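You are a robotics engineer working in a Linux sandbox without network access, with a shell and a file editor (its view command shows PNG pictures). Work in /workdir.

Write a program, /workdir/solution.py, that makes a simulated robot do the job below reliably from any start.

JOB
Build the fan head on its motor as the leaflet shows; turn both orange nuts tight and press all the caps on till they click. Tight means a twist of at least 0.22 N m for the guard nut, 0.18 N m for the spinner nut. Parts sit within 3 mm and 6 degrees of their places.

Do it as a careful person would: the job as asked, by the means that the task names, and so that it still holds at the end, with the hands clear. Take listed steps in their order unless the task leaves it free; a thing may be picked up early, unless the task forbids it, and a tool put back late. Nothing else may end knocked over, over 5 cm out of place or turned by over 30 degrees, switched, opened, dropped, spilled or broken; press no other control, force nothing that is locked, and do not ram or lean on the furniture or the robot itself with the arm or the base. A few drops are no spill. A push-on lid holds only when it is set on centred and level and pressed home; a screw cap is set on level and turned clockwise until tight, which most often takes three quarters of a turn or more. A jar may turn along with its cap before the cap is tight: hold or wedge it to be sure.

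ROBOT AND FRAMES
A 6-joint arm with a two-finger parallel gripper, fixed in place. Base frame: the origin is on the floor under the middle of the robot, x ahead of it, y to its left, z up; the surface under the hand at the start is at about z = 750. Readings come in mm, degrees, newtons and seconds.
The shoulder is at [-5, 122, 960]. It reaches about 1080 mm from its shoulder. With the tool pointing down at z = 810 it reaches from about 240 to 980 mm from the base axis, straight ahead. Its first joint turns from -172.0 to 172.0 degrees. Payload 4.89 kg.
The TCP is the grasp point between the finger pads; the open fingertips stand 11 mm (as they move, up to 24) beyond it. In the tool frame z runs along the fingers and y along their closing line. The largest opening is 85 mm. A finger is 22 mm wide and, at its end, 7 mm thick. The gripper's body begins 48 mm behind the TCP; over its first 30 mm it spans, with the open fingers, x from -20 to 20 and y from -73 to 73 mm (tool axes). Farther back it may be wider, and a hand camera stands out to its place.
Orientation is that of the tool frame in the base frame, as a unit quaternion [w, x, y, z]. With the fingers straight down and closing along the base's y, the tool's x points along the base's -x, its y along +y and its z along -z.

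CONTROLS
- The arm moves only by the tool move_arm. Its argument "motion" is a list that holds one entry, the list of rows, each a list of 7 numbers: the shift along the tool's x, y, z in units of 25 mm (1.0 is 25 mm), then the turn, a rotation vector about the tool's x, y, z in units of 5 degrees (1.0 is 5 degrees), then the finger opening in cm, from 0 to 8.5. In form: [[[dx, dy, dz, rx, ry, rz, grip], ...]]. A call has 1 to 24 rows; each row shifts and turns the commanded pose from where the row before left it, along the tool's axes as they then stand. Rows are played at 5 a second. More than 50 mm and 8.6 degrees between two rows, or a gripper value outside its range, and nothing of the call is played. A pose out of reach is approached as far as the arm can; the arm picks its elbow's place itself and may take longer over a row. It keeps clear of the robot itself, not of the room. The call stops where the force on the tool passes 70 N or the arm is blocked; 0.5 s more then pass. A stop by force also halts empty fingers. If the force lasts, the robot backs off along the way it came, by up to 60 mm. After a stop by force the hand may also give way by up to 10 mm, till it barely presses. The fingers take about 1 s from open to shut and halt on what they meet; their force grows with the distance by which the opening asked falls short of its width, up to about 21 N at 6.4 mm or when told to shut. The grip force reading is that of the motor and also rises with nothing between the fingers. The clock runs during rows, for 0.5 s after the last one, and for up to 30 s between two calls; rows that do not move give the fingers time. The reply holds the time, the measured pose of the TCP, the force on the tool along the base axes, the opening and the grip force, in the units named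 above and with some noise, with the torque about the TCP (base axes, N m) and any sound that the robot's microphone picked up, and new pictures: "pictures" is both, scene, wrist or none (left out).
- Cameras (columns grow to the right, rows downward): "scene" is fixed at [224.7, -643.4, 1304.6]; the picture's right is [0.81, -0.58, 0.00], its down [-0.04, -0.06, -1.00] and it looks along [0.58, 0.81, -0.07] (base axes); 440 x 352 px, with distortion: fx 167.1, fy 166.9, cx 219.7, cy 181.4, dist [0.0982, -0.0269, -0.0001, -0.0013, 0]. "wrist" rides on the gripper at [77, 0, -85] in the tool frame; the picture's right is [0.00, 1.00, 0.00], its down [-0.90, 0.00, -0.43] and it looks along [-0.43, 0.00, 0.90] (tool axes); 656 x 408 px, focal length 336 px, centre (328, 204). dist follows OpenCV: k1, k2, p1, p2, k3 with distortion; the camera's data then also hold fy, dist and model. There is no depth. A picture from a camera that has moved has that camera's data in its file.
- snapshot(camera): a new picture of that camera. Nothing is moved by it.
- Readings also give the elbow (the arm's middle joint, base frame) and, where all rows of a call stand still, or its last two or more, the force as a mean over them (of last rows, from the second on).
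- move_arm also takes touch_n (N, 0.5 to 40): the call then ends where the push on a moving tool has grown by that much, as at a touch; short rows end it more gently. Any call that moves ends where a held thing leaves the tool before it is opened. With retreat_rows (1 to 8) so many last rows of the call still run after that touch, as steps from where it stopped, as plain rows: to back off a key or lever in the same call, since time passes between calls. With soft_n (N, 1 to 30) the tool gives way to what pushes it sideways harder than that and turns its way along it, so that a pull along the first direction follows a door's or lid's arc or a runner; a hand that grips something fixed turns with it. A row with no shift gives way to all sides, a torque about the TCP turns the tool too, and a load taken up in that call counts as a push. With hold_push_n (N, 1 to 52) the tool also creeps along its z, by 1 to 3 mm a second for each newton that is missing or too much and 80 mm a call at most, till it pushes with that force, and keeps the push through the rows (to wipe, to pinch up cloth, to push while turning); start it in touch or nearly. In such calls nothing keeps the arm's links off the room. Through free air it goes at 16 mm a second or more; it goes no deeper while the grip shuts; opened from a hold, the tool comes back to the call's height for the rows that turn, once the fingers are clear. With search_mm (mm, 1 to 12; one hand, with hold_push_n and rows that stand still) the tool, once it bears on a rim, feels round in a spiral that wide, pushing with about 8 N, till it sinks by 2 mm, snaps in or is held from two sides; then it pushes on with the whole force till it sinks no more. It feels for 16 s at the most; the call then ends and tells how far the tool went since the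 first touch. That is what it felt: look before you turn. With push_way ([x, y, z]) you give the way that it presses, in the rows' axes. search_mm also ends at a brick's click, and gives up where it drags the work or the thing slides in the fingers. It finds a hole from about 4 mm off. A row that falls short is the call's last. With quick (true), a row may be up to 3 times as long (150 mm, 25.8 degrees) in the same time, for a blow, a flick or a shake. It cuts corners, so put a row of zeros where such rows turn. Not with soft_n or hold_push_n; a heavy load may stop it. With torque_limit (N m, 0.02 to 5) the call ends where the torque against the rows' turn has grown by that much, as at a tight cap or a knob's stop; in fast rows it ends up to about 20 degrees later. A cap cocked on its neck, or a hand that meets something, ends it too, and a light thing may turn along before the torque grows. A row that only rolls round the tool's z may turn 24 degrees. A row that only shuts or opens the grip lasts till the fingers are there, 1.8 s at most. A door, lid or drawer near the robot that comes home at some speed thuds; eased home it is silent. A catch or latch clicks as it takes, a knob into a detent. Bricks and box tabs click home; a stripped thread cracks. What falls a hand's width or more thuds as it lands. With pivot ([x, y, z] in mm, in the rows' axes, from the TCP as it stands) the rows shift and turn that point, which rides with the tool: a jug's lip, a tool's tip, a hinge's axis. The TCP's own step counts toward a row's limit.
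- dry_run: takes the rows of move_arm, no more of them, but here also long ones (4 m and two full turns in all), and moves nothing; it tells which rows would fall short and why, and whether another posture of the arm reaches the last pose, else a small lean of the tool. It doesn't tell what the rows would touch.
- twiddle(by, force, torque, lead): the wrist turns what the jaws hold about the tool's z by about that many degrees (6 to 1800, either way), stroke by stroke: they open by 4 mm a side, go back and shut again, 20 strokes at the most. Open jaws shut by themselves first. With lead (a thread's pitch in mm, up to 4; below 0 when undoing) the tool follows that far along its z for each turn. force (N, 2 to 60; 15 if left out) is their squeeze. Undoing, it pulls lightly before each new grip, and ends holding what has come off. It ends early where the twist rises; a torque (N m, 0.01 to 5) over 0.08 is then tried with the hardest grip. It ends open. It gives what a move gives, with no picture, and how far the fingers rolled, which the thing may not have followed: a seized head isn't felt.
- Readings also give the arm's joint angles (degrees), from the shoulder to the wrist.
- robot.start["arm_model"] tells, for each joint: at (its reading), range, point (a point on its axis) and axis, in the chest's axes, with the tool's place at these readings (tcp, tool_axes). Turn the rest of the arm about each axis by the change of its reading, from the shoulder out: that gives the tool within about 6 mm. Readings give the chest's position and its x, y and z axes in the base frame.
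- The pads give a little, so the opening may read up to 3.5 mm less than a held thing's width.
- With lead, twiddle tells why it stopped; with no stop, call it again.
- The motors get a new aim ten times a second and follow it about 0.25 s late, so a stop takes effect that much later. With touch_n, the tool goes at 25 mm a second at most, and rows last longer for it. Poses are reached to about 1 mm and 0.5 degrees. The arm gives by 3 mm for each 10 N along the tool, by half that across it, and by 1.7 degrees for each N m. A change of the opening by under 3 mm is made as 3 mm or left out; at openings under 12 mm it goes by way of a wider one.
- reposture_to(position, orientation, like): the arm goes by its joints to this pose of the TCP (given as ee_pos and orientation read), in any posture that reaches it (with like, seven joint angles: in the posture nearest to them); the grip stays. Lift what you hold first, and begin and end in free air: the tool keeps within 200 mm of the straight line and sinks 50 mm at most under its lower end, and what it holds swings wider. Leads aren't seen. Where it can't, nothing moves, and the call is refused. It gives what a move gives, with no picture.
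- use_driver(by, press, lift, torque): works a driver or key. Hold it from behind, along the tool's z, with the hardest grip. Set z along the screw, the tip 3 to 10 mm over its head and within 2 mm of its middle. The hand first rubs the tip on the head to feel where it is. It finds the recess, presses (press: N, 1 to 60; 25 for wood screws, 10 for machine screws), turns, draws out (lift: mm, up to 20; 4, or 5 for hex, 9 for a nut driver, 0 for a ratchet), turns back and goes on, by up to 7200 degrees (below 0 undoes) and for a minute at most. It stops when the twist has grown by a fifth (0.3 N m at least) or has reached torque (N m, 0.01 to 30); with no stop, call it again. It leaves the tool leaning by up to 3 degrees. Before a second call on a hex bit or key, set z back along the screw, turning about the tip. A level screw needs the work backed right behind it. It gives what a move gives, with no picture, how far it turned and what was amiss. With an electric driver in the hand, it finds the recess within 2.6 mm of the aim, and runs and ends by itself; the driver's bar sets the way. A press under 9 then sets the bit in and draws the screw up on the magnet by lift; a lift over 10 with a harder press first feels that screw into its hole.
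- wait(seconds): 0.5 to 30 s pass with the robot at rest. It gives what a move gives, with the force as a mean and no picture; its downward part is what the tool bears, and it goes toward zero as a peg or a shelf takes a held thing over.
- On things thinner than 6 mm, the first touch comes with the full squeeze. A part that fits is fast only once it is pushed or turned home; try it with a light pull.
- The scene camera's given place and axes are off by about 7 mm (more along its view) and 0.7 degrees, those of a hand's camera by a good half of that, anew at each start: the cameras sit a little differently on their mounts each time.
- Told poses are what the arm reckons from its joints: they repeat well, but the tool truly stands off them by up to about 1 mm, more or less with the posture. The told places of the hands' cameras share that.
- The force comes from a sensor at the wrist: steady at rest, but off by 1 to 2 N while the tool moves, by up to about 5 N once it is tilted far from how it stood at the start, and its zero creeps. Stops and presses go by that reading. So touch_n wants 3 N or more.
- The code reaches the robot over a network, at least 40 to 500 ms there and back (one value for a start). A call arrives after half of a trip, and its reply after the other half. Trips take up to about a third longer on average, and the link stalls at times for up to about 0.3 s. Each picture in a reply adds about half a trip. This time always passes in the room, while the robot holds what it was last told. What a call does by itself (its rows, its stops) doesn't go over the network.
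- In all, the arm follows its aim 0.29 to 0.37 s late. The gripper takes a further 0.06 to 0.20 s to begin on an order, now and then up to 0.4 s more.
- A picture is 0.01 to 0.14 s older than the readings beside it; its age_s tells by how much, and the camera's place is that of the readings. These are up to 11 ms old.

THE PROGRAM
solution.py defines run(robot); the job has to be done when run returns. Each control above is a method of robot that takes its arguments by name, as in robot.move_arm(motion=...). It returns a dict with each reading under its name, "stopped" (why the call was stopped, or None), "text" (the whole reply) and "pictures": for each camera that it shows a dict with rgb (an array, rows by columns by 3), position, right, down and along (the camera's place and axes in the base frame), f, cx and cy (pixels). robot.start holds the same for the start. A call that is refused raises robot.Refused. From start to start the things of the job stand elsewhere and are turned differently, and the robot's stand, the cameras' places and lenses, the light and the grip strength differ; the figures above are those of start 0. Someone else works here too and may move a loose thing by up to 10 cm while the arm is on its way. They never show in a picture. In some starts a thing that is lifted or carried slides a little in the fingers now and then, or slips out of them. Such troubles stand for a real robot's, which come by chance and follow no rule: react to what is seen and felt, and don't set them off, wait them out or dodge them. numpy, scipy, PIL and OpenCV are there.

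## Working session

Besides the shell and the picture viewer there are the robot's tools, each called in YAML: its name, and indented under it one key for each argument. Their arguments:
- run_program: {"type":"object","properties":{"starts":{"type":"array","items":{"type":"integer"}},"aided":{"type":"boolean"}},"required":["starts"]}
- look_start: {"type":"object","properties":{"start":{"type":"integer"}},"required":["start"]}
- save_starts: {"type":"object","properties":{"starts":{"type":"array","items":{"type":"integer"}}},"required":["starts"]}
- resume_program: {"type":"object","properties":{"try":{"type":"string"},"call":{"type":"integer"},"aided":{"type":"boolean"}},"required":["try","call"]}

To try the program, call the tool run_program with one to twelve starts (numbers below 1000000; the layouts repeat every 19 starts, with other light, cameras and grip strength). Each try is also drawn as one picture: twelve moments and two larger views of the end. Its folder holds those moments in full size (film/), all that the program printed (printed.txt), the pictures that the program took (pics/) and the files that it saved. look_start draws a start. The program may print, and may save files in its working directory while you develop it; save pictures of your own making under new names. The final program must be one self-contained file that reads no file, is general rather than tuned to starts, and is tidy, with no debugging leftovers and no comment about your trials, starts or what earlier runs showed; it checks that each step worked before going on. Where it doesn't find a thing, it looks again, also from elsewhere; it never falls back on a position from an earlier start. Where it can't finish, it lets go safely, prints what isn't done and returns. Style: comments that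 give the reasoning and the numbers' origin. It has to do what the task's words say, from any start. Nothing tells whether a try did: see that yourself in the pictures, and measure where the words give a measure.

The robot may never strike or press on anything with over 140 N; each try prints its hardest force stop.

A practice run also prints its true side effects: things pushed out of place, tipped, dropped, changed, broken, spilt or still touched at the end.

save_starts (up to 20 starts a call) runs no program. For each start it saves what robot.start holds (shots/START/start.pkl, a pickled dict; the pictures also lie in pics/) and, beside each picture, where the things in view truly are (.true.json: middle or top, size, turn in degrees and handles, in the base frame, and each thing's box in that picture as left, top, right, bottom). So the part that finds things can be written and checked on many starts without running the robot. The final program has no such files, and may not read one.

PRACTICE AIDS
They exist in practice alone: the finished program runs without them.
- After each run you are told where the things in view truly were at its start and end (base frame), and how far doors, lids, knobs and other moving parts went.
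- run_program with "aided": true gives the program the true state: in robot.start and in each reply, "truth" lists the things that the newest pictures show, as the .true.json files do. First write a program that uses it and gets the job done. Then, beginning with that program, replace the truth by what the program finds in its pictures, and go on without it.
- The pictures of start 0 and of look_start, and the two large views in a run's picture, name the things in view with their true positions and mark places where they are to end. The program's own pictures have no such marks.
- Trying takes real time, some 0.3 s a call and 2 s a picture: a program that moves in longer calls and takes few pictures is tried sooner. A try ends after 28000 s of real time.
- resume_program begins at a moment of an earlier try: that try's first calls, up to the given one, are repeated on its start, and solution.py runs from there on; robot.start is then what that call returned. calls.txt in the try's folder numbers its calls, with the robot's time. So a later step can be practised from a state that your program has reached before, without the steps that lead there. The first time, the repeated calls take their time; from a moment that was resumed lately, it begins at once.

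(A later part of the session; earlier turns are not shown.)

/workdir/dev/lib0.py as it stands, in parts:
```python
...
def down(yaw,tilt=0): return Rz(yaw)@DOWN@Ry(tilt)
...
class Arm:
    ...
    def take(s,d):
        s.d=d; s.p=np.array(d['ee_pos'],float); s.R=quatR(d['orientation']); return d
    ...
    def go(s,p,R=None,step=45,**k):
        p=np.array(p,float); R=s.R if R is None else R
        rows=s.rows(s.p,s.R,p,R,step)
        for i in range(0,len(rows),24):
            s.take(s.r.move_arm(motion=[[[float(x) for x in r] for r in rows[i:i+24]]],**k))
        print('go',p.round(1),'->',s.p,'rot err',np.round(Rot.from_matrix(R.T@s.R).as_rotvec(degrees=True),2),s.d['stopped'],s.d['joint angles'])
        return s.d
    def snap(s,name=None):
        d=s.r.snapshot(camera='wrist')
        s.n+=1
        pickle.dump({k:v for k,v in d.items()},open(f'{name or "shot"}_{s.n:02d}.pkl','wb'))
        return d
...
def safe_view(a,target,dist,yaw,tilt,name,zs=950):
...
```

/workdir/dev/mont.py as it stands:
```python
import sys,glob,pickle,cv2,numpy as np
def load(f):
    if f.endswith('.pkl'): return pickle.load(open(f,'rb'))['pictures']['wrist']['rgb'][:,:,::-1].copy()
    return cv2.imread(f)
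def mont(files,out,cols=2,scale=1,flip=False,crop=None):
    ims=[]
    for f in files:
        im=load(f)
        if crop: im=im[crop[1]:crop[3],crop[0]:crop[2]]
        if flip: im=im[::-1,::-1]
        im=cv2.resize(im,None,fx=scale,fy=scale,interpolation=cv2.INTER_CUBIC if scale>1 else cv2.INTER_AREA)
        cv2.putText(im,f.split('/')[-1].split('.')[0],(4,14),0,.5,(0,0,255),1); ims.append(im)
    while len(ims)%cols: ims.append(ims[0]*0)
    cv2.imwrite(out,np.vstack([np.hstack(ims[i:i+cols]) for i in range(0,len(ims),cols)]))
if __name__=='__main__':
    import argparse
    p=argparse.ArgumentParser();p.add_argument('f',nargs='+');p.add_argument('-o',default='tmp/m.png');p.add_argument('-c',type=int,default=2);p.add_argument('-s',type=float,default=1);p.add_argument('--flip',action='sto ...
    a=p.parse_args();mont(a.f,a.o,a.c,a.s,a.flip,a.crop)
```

View /workdir/tmp/m1.png

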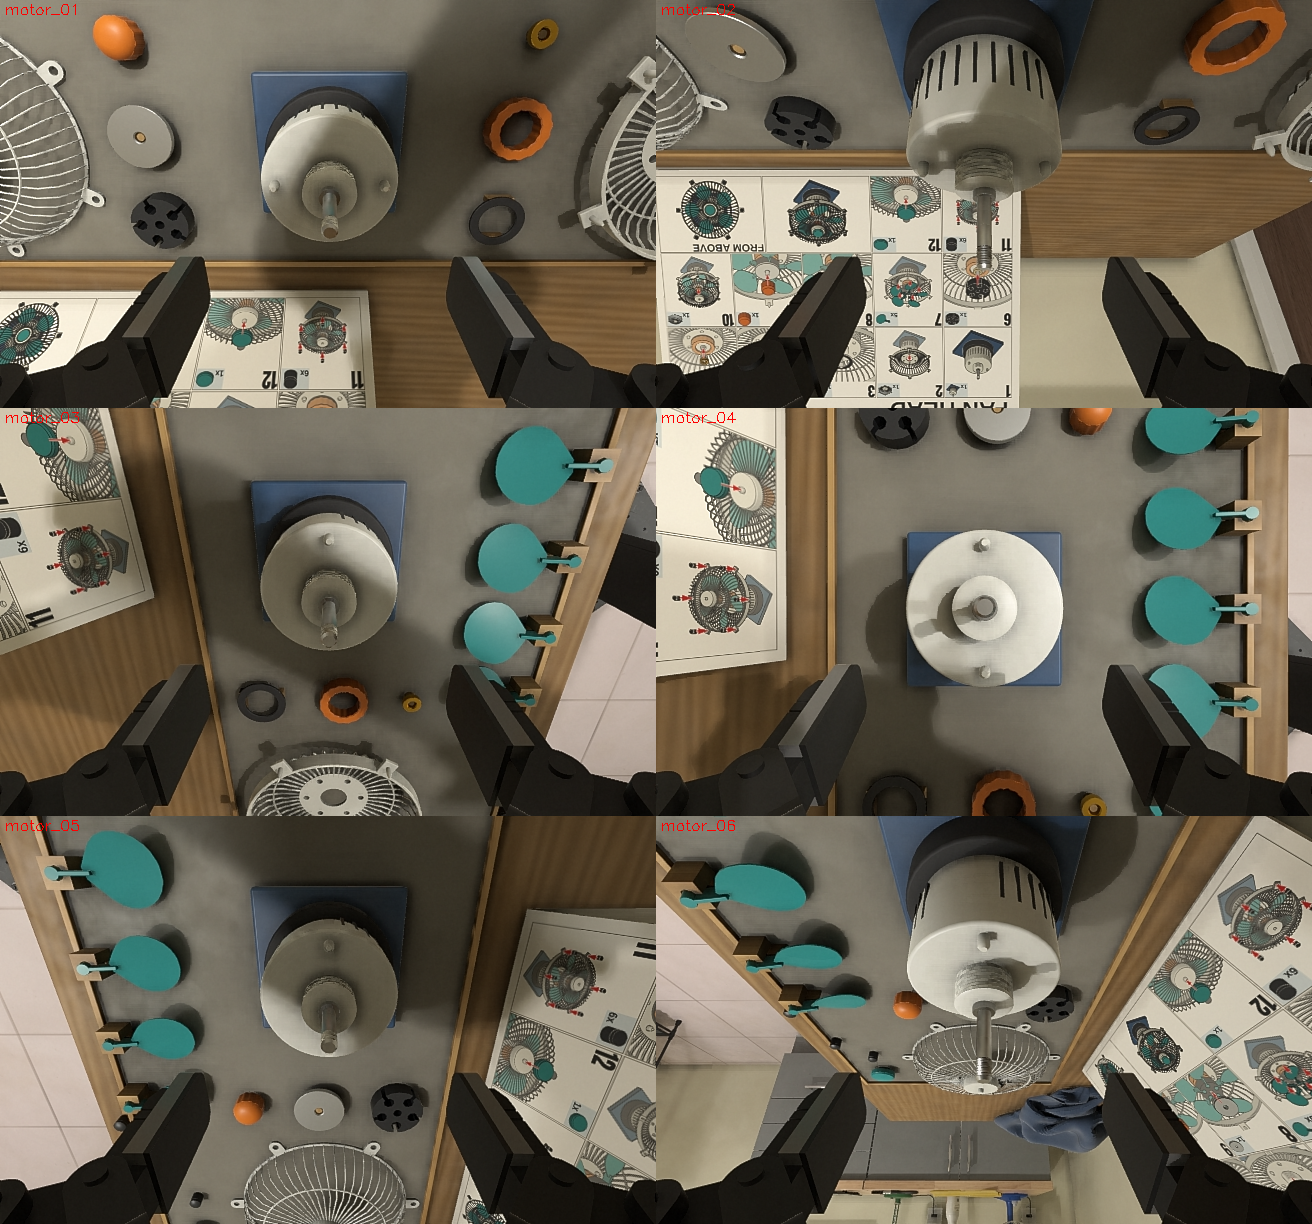

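View /workdir/tmp/m2.png

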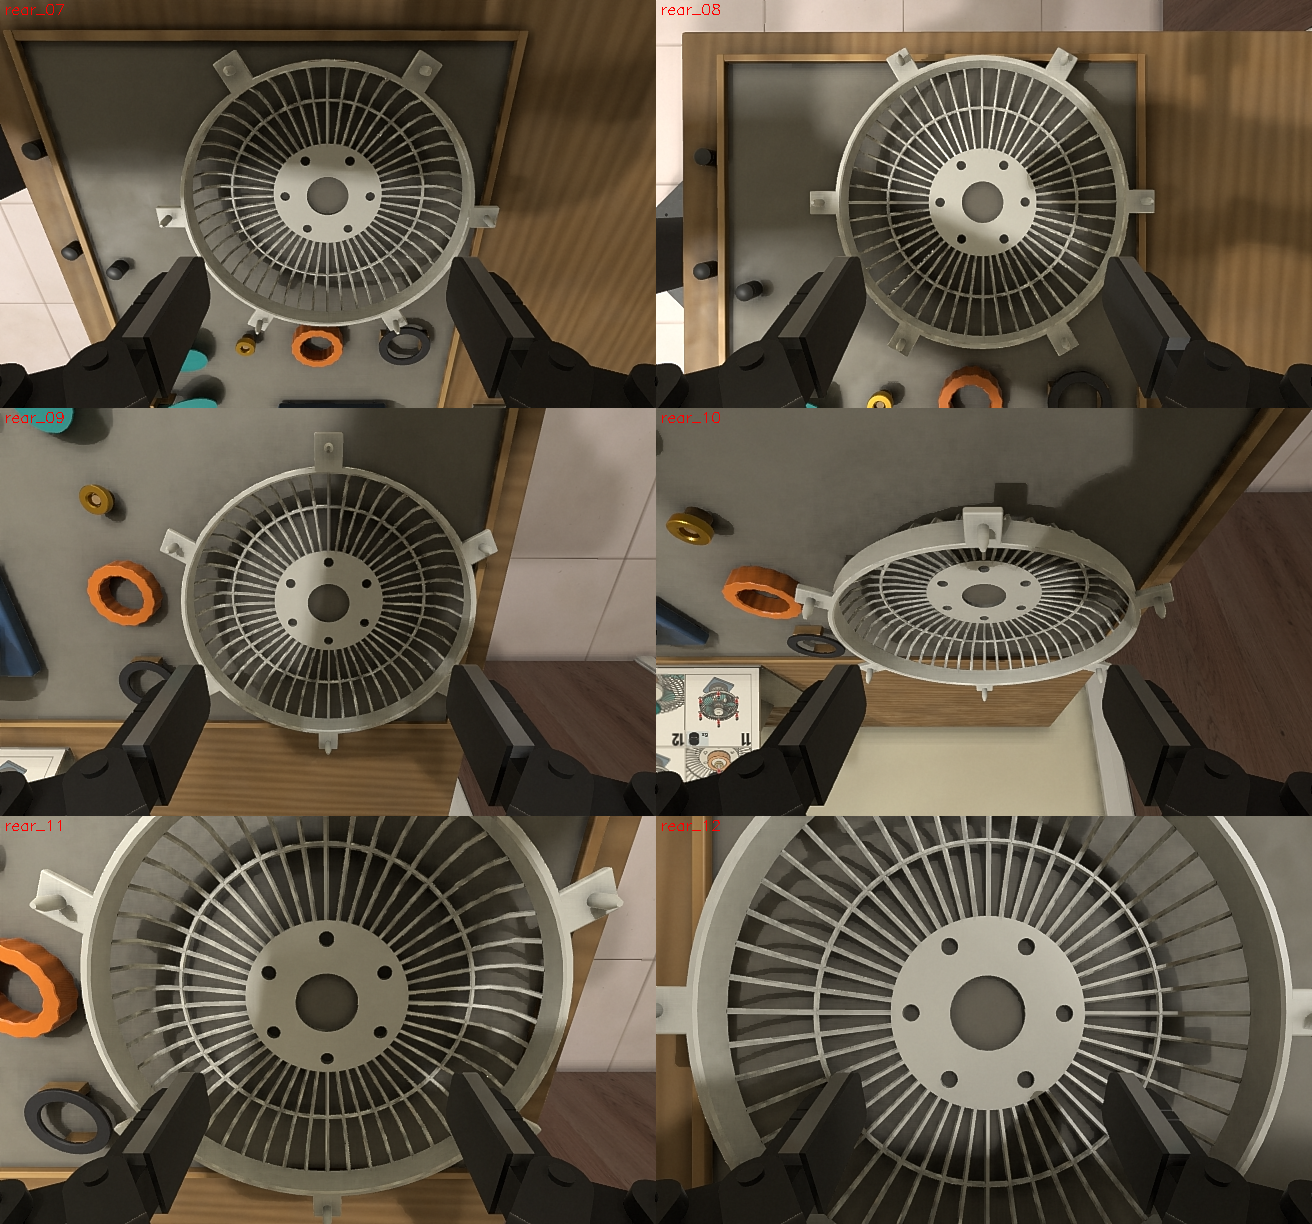

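```bash
cd /workdir; R=runs/005_start0; python3 dev/mont.py $R/washer*.pkl $R/nut*.pkl $R/collar*.pkl $R/vane*.pkl -c 3 -s 2 --crop 208 124 448 304 -o tmp/m1.png;python3 dev/mont.py $R/cap*.pkl $R/spin*.pkl $R/disc*.pkl $R/hub_*.pkl $R/hubcap*.pkl -c 3 -s 2 --crop 218 134 438 274 -o tmp/m2.png; python3 dev/mont.py $R/front*.pkl -o tmp/m3.png
```

```text
(no output)
```

View /workdir/tmp/m1.png

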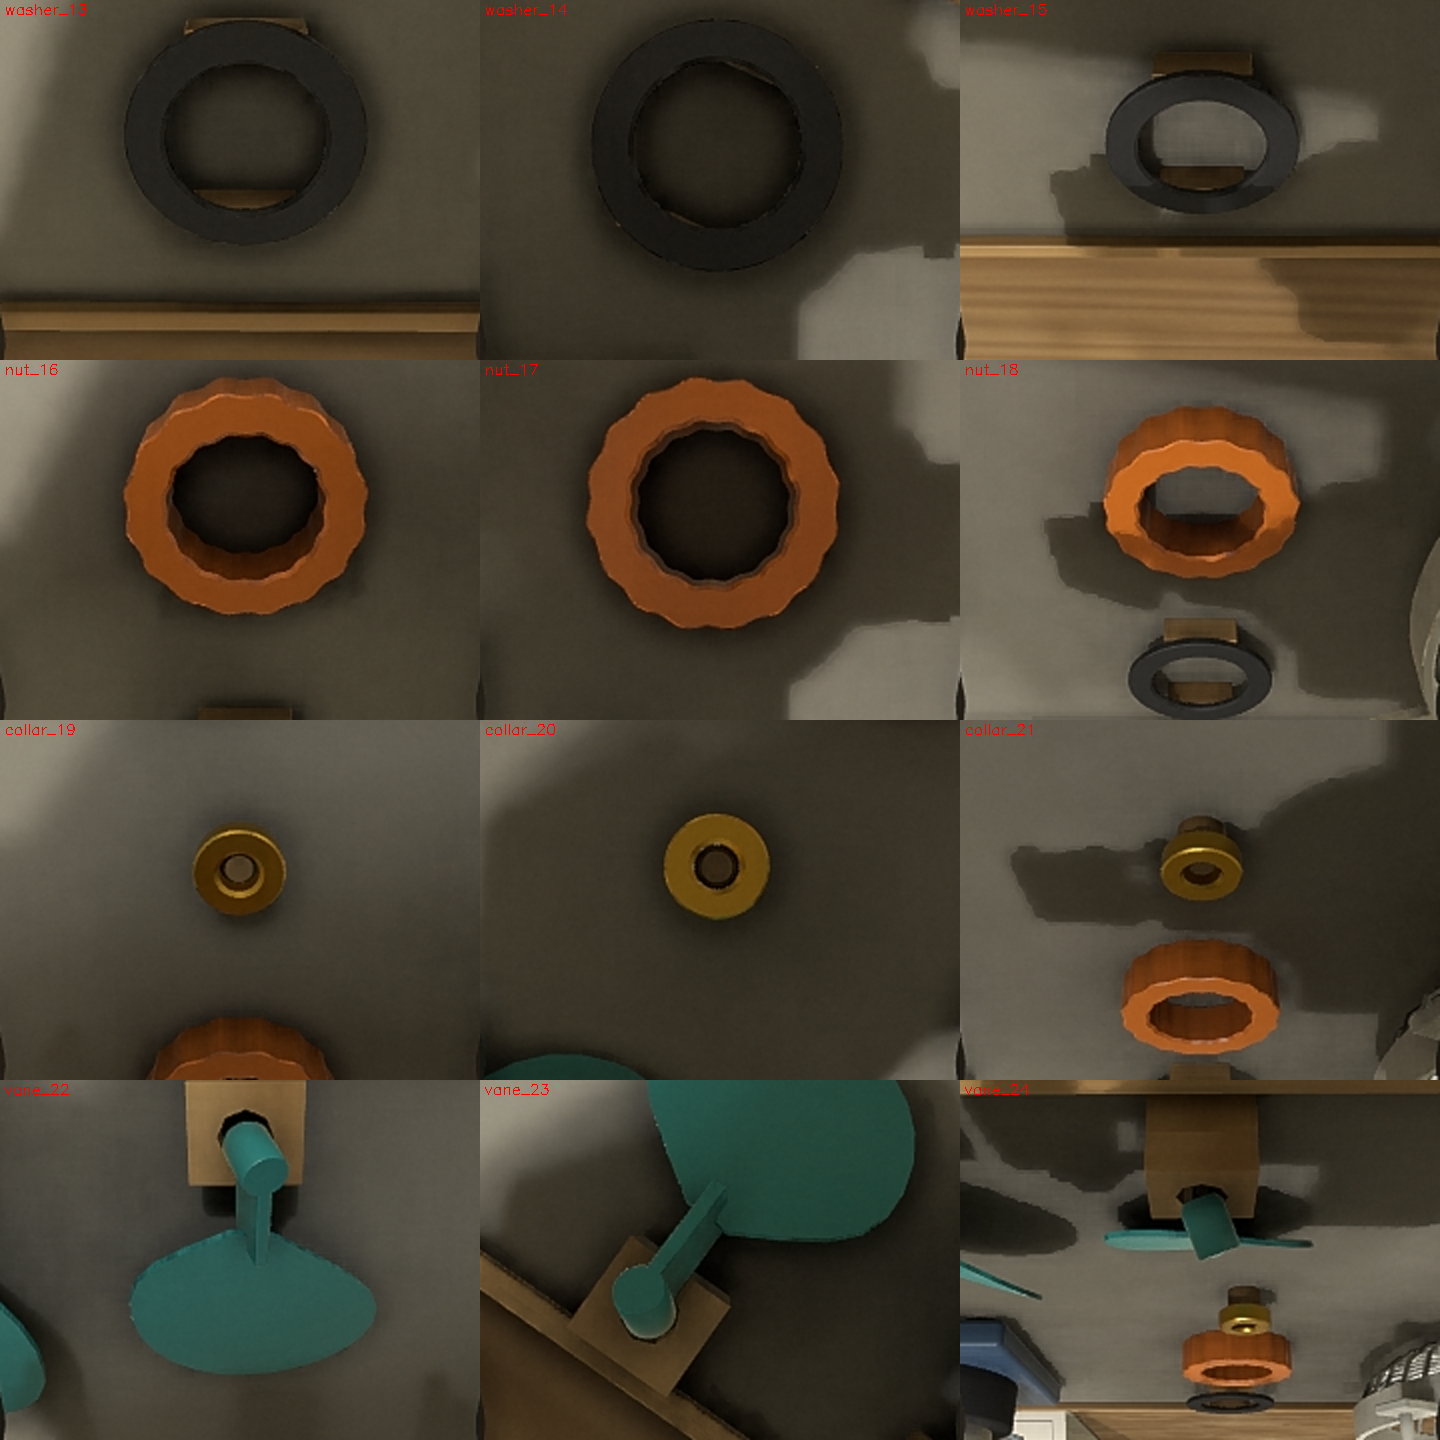

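View /workdir/tmp/m2.png

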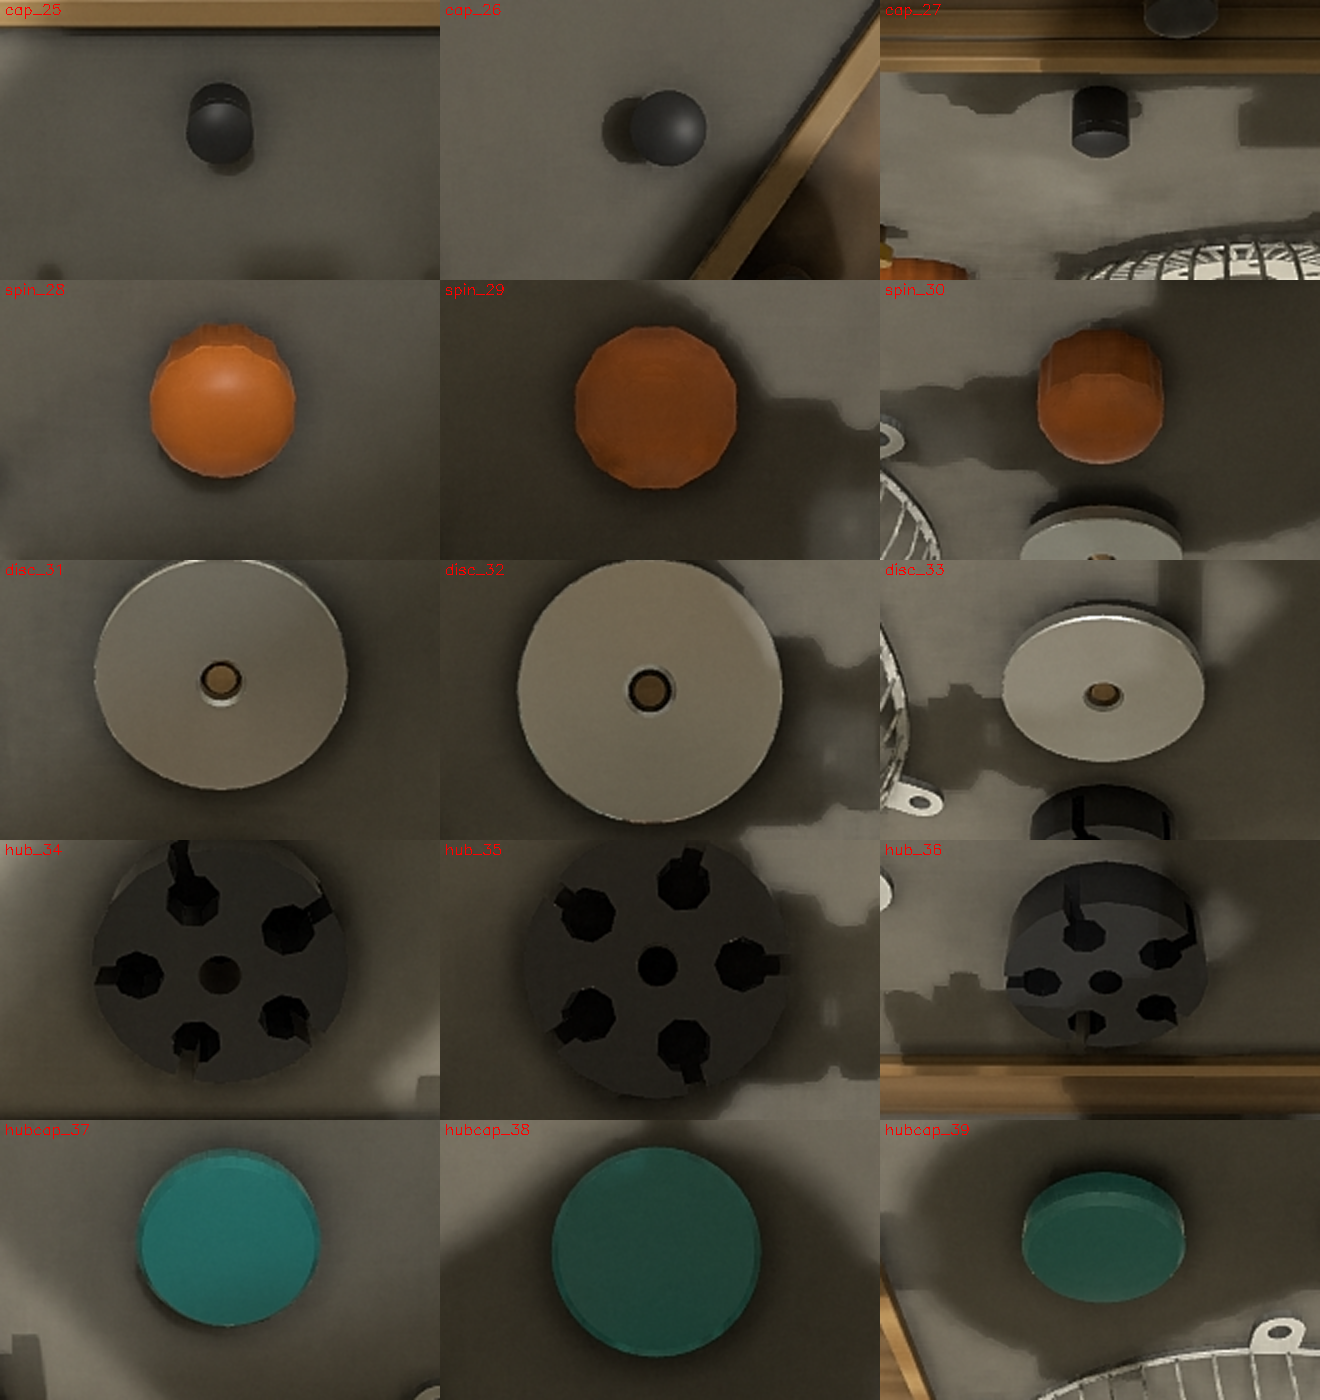

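View /workdir/tmp/m3.png

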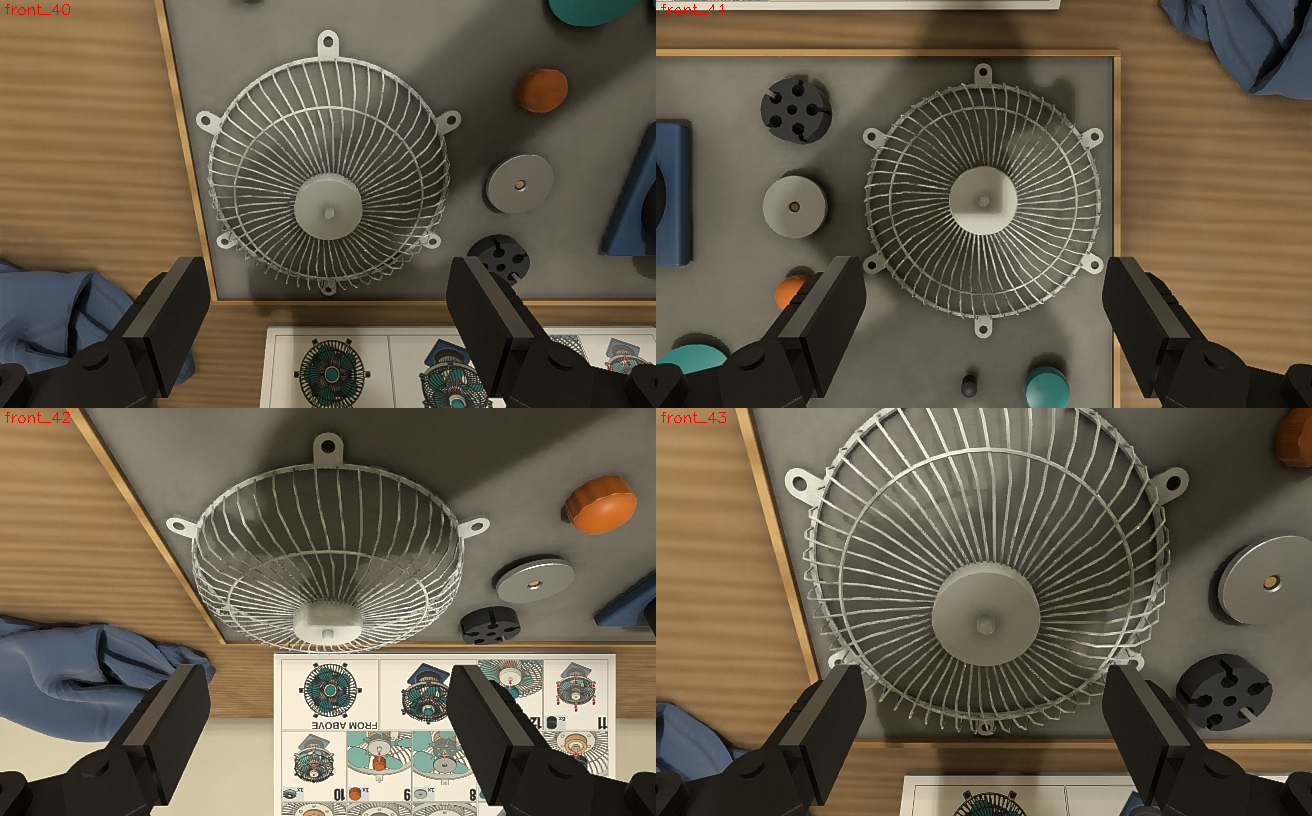

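```bash
cd /workdir; cat > dev/ba.py <<'E'
import glob,pickle,numpy as np,cv2,sys
from scipy.spatial.transform import Rotation as Rot
from scipy.optimize import least_squares
def loadv(f):
    w=pickle.load(open(f,'rb'))['pictures']['wrist']
    R=np.array([w['right'],w['down'],w['along']]).T
    U,_,V=np.linalg.svd(R)
    return dict(R=U@V,p=np.array(w['position']),im=w['rgb'],name=f)
def calib(files,verbose=True):
    V=[loadv(f) for f in files]
    sift=cv2.SIFT_create(contrastThreshold=.02)
    mask=np.full((408,656),255,np.uint8); mask[245:,:220]=0;mask[245:,436:]=0
    for v in V:
        k,d=sift.detectAndCompute(cv2.cvtColor(v['im'],cv2.COLOR_RGB2GRAY),mask)
        v['k']=np.array([x.pt for x in k])-.25;v['d']=d
    bf=cv2.BFMatcher()
    A=[]
    for i in range(len(V)):
        for j in range(i):
            if np.linalg.norm(V[i]['p']-V[j]['p'])<20: continue
            for m,n in bf.knnMatch(V[i]['d'],V[j]['d'],2):
                if m.distance<.7*n.distance: A.append([i,j,*V[i]['k'][m.queryIdx],*V[j]['k'][m.trainIdx]])
    A=np.array(A);Rs=np.array([v['R'] for v in V]);ps=np.array([v['p'] for v in V])
    def res(x,A):
        dR=Rot.from_rotvec(x[3:6],degrees=True).as_matrix();out=[]
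        for c,k in ((0,2),(1,4)):
            i=A[:,c].astype(int); q=(A[:,k:k+2]-[327.5+x[7],203.5+x[8]])/(335.9+x[6]); q=q*(1+x[9]*(q**2).sum(1))[:,None]
            r=np.c_[q,np.ones(len(A))]@dR.T
            out.append((ps[i]+Rs[i]@x[:3],np.einsum('nij,nj->ni',Rs[i],r)))
        (o1,r1),(o2,r2)=out;b=o2-o1
        e=(np.cross(r1,r2)*b).sum(1)
        return 336*e/np.sqrt((np.cross(b,r1)**2).sum(1)+(np.cross(b,r2)**2).sum(1))
    for free in (10,6):
        x=np.zeros(10)
        for th in (15,5,2,1.2):
            B=A[abs(res(x,A))<th]
            s=least_squares(lambda y:res(np.r_[y,np.zeros(10-free)],B),x[:free],loss='cauchy',f_scale=th/4);x[:free]=s.x
        if verbose: print(len(A),len(B),x.round(3),np.std(res(x,B)), np.sqrt(np.diag(np.linalg.inv(s.jac.T@s.jac))).round(3)*.4)
    return x
if __name__=='__main__':
    x=calib(sorted(glob.glob(sys.argv[1]+'/*.pkl'))); np.save(sys.argv[2],x)
E
python3 dev/ba.py runs/005_start0 tmp/cal0.npy; python3 dev/ba.py 'runs/00[345]_start0' tmp/cal0b.npy
```

```text
12310 1159 [-1.620e-01  2.741e+00 -3.638e+00  6.050e-01 -1.030e-01  5.300e-02
  3.749e+00 -6.960e-01 -2.766e+00 -2.000e-03] 0.4757701481487215 [0.0528 0.098  0.3288 0.0744 0.0268 0.0164 0.3988 0.2076 0.4788 0.0016]
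12310 1171 [ 0.059  3.419  0.609  0.447 -0.038 -0.017  0.     0.     0.     0.   ] 0.48063798010900755 [0.026  0.0776 0.1632 0.018  0.0084 0.0168]
42162 15509 [ 1.089  3.561  0.278  0.41  -0.13  -0.127  0.075  0.3    0.195 -0.   ] 0.40410990814985787 [0.0444 0.052  0.1136 0.0132 0.0108 0.0028 0.1188 0.08   0.0988 0.0004]
42162 15484 [ 1.044  3.564  0.336  0.434 -0.163 -0.124  0.     0.     0.     0.   ] 0.4036132422151221 [0.0408 0.0428 0.0364 0.0056 0.006  0.0028]
```

```bash
cd /workdir; cat > dev/meas.py <<'E'
import sys; sys.path.insert(0,'/workdir/dev')
from ba import *
def cal(v,x):
    v=dict(v); v['p']=v['p']+v['R']@x[:3]; v['R']=v['R']@Rot.from_rotvec(x[3:6],degrees=True).as_matrix(); return v
def proj(v,P):
    q=(np.asarray(P,float)-v['p'])@v['R']; return q[...,:2]/q[...,2:]*335.9+[327.5,203.5]
def rect(v,o,a,b,ar,br,s=8,grid=10,gamma=1,label=(0,0)):
    A=np.arange(ar[0],ar[1],1/s);B=np.arange(br[1],br[0],-1/s)
    P=np.array(o,float)+A[None,:,None]*np.array(a)+B[:,None,None]*np.array(b)
    m=proj(v,P).astype(np.float32)
    im=cv2.remap(v['im'][:,:,::-1].copy(),m[...,0],m[...,1],cv2.INTER_CUBIC)
    im=(255*(im/255.)**gamma).astype(np.uint8); ov=im.copy()
    for t in range(int(np.ceil(ar[0]/grid))*grid,int(ar[1]),grid):
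        x=int((t-ar[0])*s); cv2.line(ov,(x,0),(x,9999),(255,0,255),1); cv2.putText(im,str(t),(x+1,10),0,.35,(0,255,255)); cv2.putText(ov,str(t),(x+1,10),0,.35,(0,255,255))
    for t in range(int(np.ceil(br[0]/grid))*grid,int(br[1]),grid):
        y=int((br[1]-t)*s); cv2.line(ov,(0,y),(9999,y),(255,0,255),1); cv2.putText(im,str(t),(0,y-1),0,.35,(0,255,255));cv2.putText(ov,str(t),(0,y-1),0,.35,(0,255,255))
    return cv2.addWeighted(im,.7,ov,.3,0)
def side(v,c,ar,br,**k):
    d=np.array(c[:2])-v['p'][:2];d/=np.linalg.norm(d)
    return rect(v,[c[0],c[1],0],[d[1],-d[0],0],[0,0,1],ar,br,**k)
def top(v,c,r,**k):
    return rect(v,c,[.7071,-.7071,0],[.7071,.7071,0],(-r,r),(-r,r),**k)
X0=np.array([.5,3.5,.4,.44,-.1,-.08])
def V(n,run='005_start0',x=X0): return cal(loadv(glob.glob(f'/workdir/runs/{run}/*_{n:02d}.pkl')[0]),x)
E
cat > tmp/a.py <<'E'
import sys; sys.path.insert(0,'dev')
from meas import *
c=(668.2,392.4)
a=np.hstack([side(V(2),c,(-50,50),(810,920),s=7),side(V(6),c,(-50,50),(810,920),s=7)])
b=np.hstack([top(V(4),[*c,846],50,s=7),top(V(1),[*c,846],50,s=7)])
cv2.imwrite('tmp/m1.png',np.vstack([a,b]))
E
python3 tmp/a.py
```

```text
(no output)
```

View /workdir/tmp/m1.png

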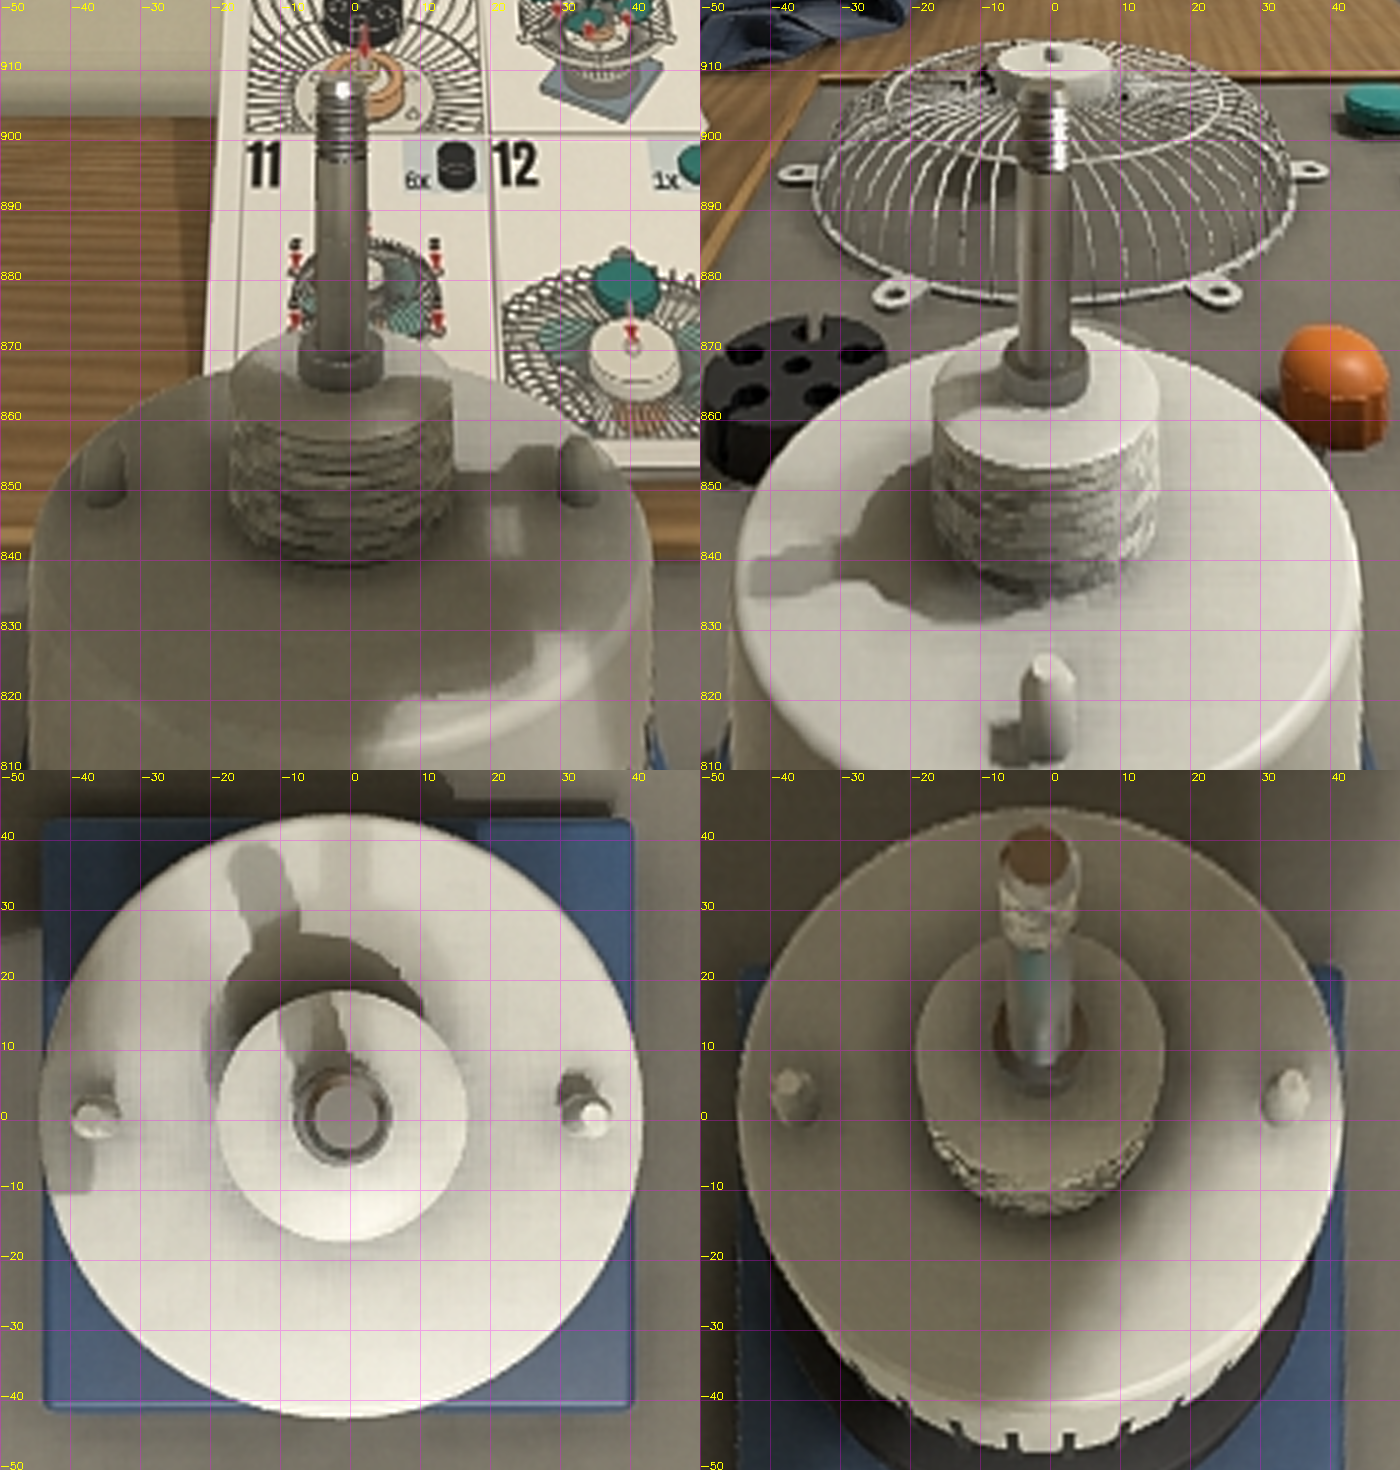

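```bash
cd /workdir; cat >> dev/meas.py <<'E'
from scipy.ndimage import map_coordinates, gaussian_filter
def edges(v,P,T,k):
    if 'L' not in v: v['L']=cv2.GaussianBlur(np.log(v['im'].astype(np.float32)+12),(0,0),.7)
    a=proj(v,P);t=proj(v,P+T*.1)-a;t/=np.linalg.norm(t,axis=1)[:,None];n=np.c_[t[:,1],-t[:,0]]
    s=np.arange(-k-.5,k+.51,.25)
    q=(a[:,None]+s[None,:,None]*n[:,None]).astype(np.float32)
    I=cv2.remap(v['L'],q[...,0],q[...,1],cv2.INTER_CUBIC)
    g=np.linalg.norm(I[:,4:]-I[:,:-4],axis=2);j=g.argmax(1)
    ok=(g.max(1)>.04)&(j>0)&(j<g.shape[1]-1)&(a[:,0]>5)&(a[:,0]<650)&(a[:,1]>5)&(a[:,1]<402)&((a[:,1]<248)|(abs(a[:,0]-328)<110))
    return ok,a+s[2:-2][j][:,None]*n,n
def circ(c,r,z,a0=0,a1=360,n=72):
    a=np.radians(np.linspace(a0,a1,n,endpoint=False));return np.c_[c[0]+r*np.cos(a),c[1]+r*np.sin(a),z+0*a],np.c_[-np.sin(a),np.cos(a),0*a]
def fit(model,x,Vs,ks=(4,3,2,1.5)):
    x=np.array(x,float)
    for k in ks:
        E=[edges(v,*model(x,v),k) for v in Vs]
        f=lambda y:np.concatenate([((proj(v,model(y,v)[0])-q)*n).sum(1)[ok] for v,(ok,q,n) in zip(Vs,E)])
        s=least_squares(f,x,loss='cauchy',f_scale=.4);x=s.x
    print(x.round(2),len(s.fun),np.median(abs(s.fun)).round(2)); return x
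def far(c,v): return np.degrees(np.arctan2(c[1]-v['p'][1],c[0]-v['p'][0]))
E
cat > tmp/a.py <<'E'
import sys; sys.path.insert(0,'dev')
from meas import *
Vs=[V(i) for i in (1,2,3,4,5,6)]
print('boss top');fit(lambda x,v:circ(x,x[2],x[3]),[667.5,393.5,16,864],Vs)
print('motor top');fit(lambda x,v:circ(x,x[2],x[3],far(x,v)-80,far(x,v)+80),[667.5,393.5,43.5,845],Vs)
Vs=[V(i) for i in (7,8,9,10,11,12)]
c=(443.4,610.3)
print('rear hole');x=fit(lambda x,v:circ(x,x[2],x[3],far(x,v)+90,far(x,v)+270),[*c,16.5,761],Vs);c=x[:2]
print('rear plate');fit(lambda x,v:circ(x,x[2],x[3],far(x,v)-90,far(x,v)+90),[*c,43,761],Vs)
def holes(x,v):
    L=[circ([x[0]+x[2]*np.cos(a),x[1]+x[2]*np.sin(a)],x[4],x[3],far(x,v)+80,far(x,v)+280,12) for a in np.radians(x[5]+60*np.arange(6))]
    return np.vstack([l[0] for l in L]),np.vstack([l[1] for l in L])
print('holes');fit(holes,[*c,33.5,761,3.7,45],Vs)
print('rim in');fit(lambda x,v:circ(x,x[2],x[3],far(x,v)+120,far(x,v)+240),[*c,96,792],[V(7),V(9),V(10)])
print('rim out');fit(lambda x,v:circ(x,x[2],x[3],far(x,v)-90,far(x,v)+90),[*c,99,792],Vs)
a=side(V(10),(c[0]-110*.7071,c[1]-110*.7071),(-30,30),(770,830),s=8)
b=side(V(10),(c[0]+110*np.cos(np.radians(165)),c[1]+110*np.sin(np.radians(165))),(-30,30),(770,830),s=8)
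d=top(V(8),(c[0]-110*.7071,c[1]-110*.7071,792),30,s=8)
c=(884.5,169)
Vs=[V(i) for i in (40,41,42,43)]
print('front boss');x=fit(lambda x,v:circ(x,x[2],x[3],far(x,v)-100,far(x,v)+100),[*c,24,808],Vs);c=x[:2]
print('front holes');fit(holes,[*c,110,761,4,45],Vs)
e=side(V(42),c,(-30,30),(770,830),s=8)
f=top(V(41),(c[0]-110*.7071,c[1]-110*.7071,761),30,s=8)
g=top(V(35),(826.5,333,774),30,s=8,gamma=.5)
cv2.imwrite('tmp/m1.png',np.vstack([np.hstack([a,b,d]),np.hstack([e,f,g])]))
E
python3 tmp/a.py; python3 dev/mont.py runs/005_start0/vane_2{2,3,4}.pkl runs/005_start0/cap_26.pkl -o tmp/m2.png
```

```text
boss top
[667.78 393.92  16.04 865.55] 375 0.25
motor top
[667.66 393.97  42.89 847.53] 405 0.23
rear hole
[443.69 610.81  16.46 761.13] 432 0.24
rear plate
[443.6  610.87  43.4  761.18] 423 0.25
holes
[443.69 610.86  34.04 761.16   3.44  45.  ] 432 0.24
rim in
[444.93 610.33  98.68 794.96] 159 0.3
rim out
[443.58 610.73  98.4  797.3 ] 268 0.34
front boss
[884.84 169.95  24.69 809.13] 282 0.26
front holes
[885.21 170.43 111.38 761.28   3.51  44.98] 232 0.26
```

View /workdir/tmp/m1.png

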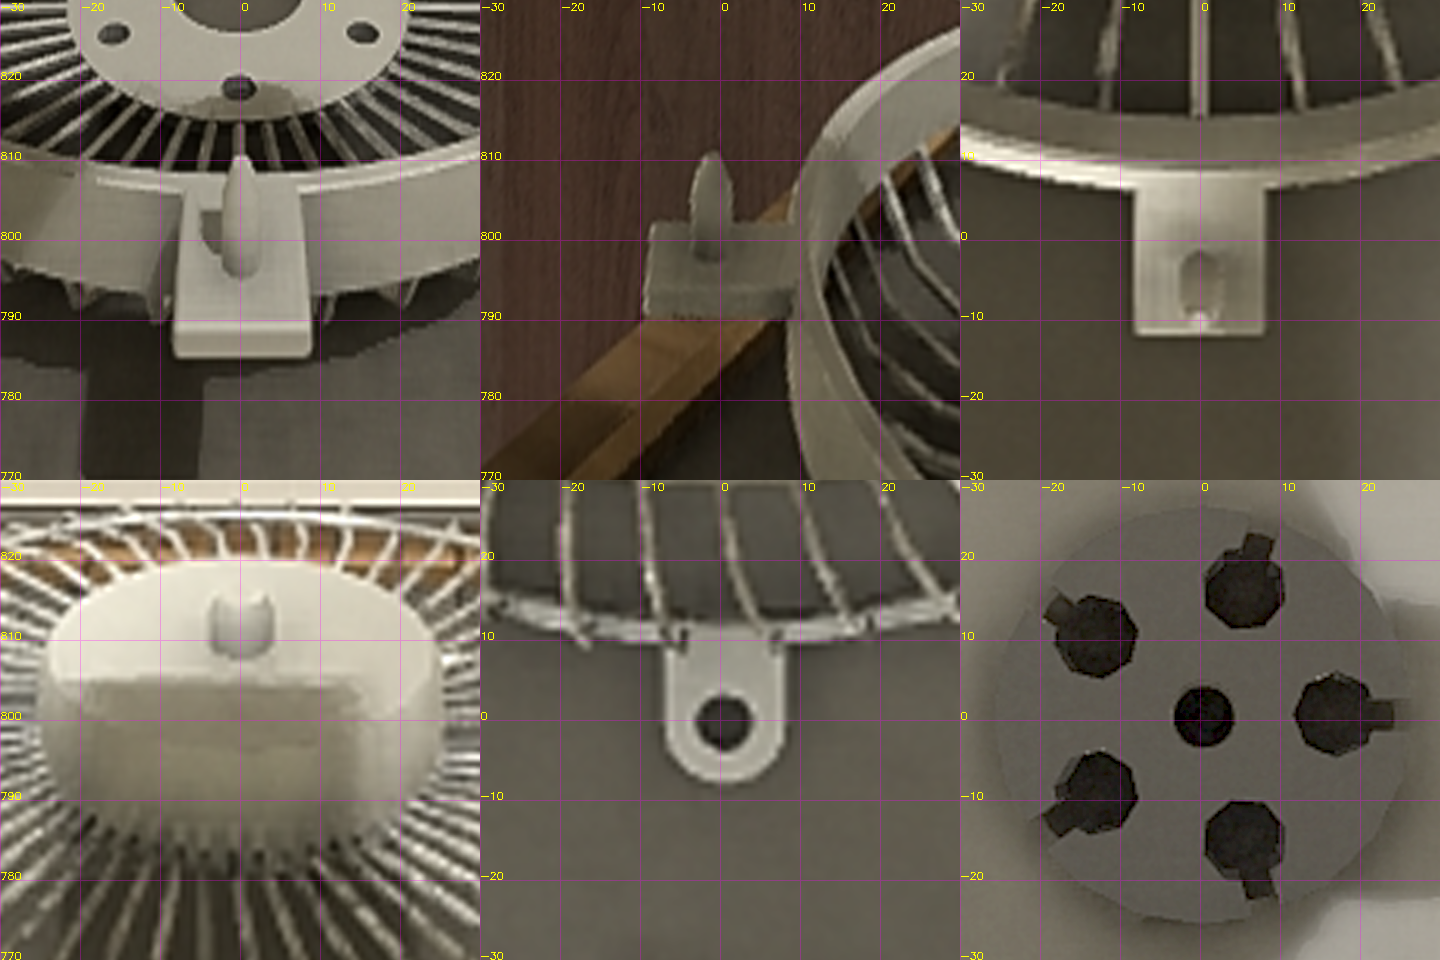

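View /workdir/tmp/m2.png

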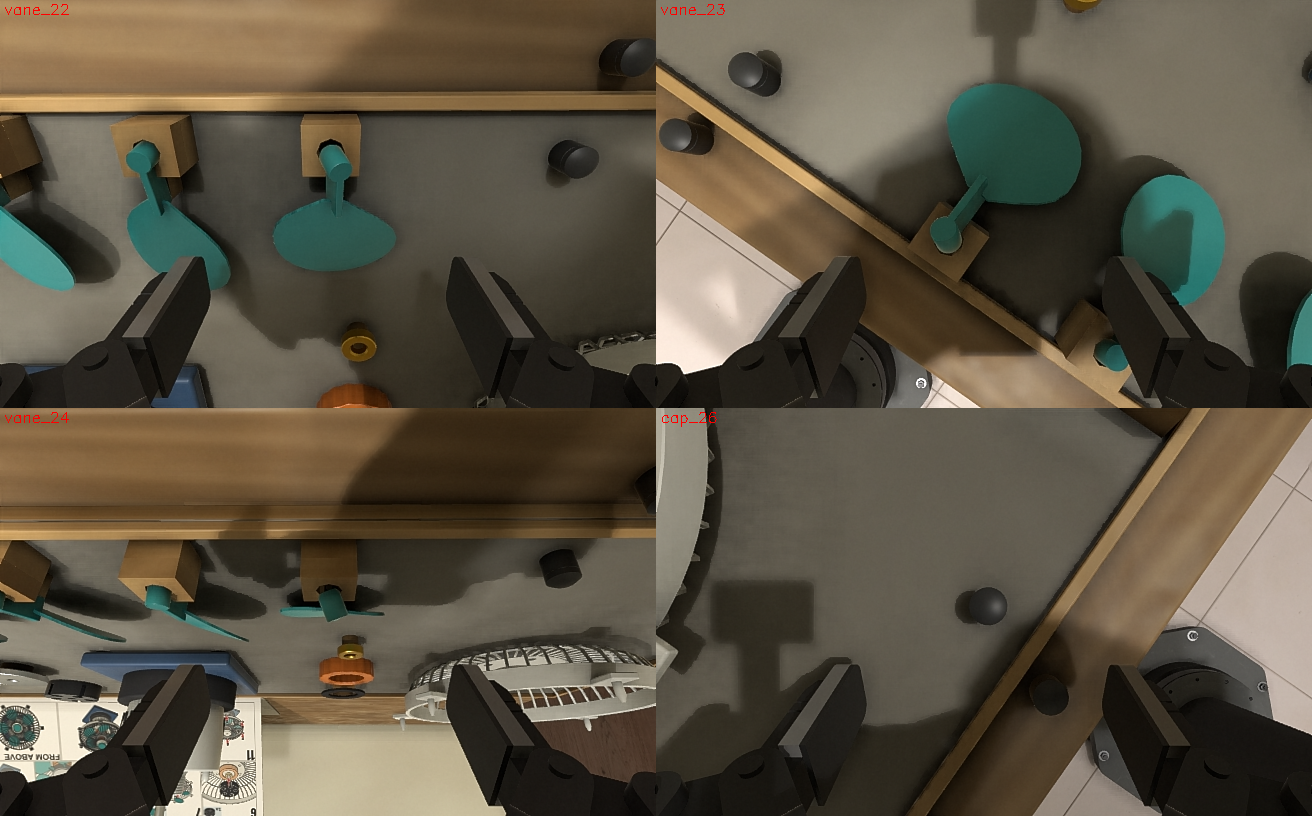

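```bash
cd /workdir; sed -i "s/^        print('go'.*/        if s.d['stopped']: print('stopped',s.d['stopped'])/" dev/lib0.py; cat dev/lib0.py > solution.py; cat >> solution.py <<'E'
import time
def run(robot):
    a=Arm(robot)
    M=np.array([668,392,750.]); u=np.array([.7071,-.7071,0]); v=np.array([.7071,.7071,0]); z=np.array([0,0,1.])
    for yaw,t,d in ((-45,-45,150),(-45,-20,140),(-45,0,130),(-45,25,125),(45,0,130),(45,-25,150),(-135,0,130)):
        safe_view(a,[452,374,780],d,yaw,t,'vane',900)
    for yaw,t,d in ((135,-45,150),(135,-20,140),(135,0,130)):
        safe_view(a,[650,176,780],d,yaw,t,'vane',950)
    a.go([a.p[0],a.p[1],950])
    a.go(M+z*250-v*200,down(45))
    for i in range(8):
        t0=time.time()
        d=a.snap('wait'); t1=time.time()
        print(a.d['clock'],[t['tilt'] for t in d['truth'] if t['name']=='fan vane'])
        for k in range(4): a.take(robot.wait(seconds=30))
        print(t1-t0,time.time()-t1)
E
```

```text
(no output)
```

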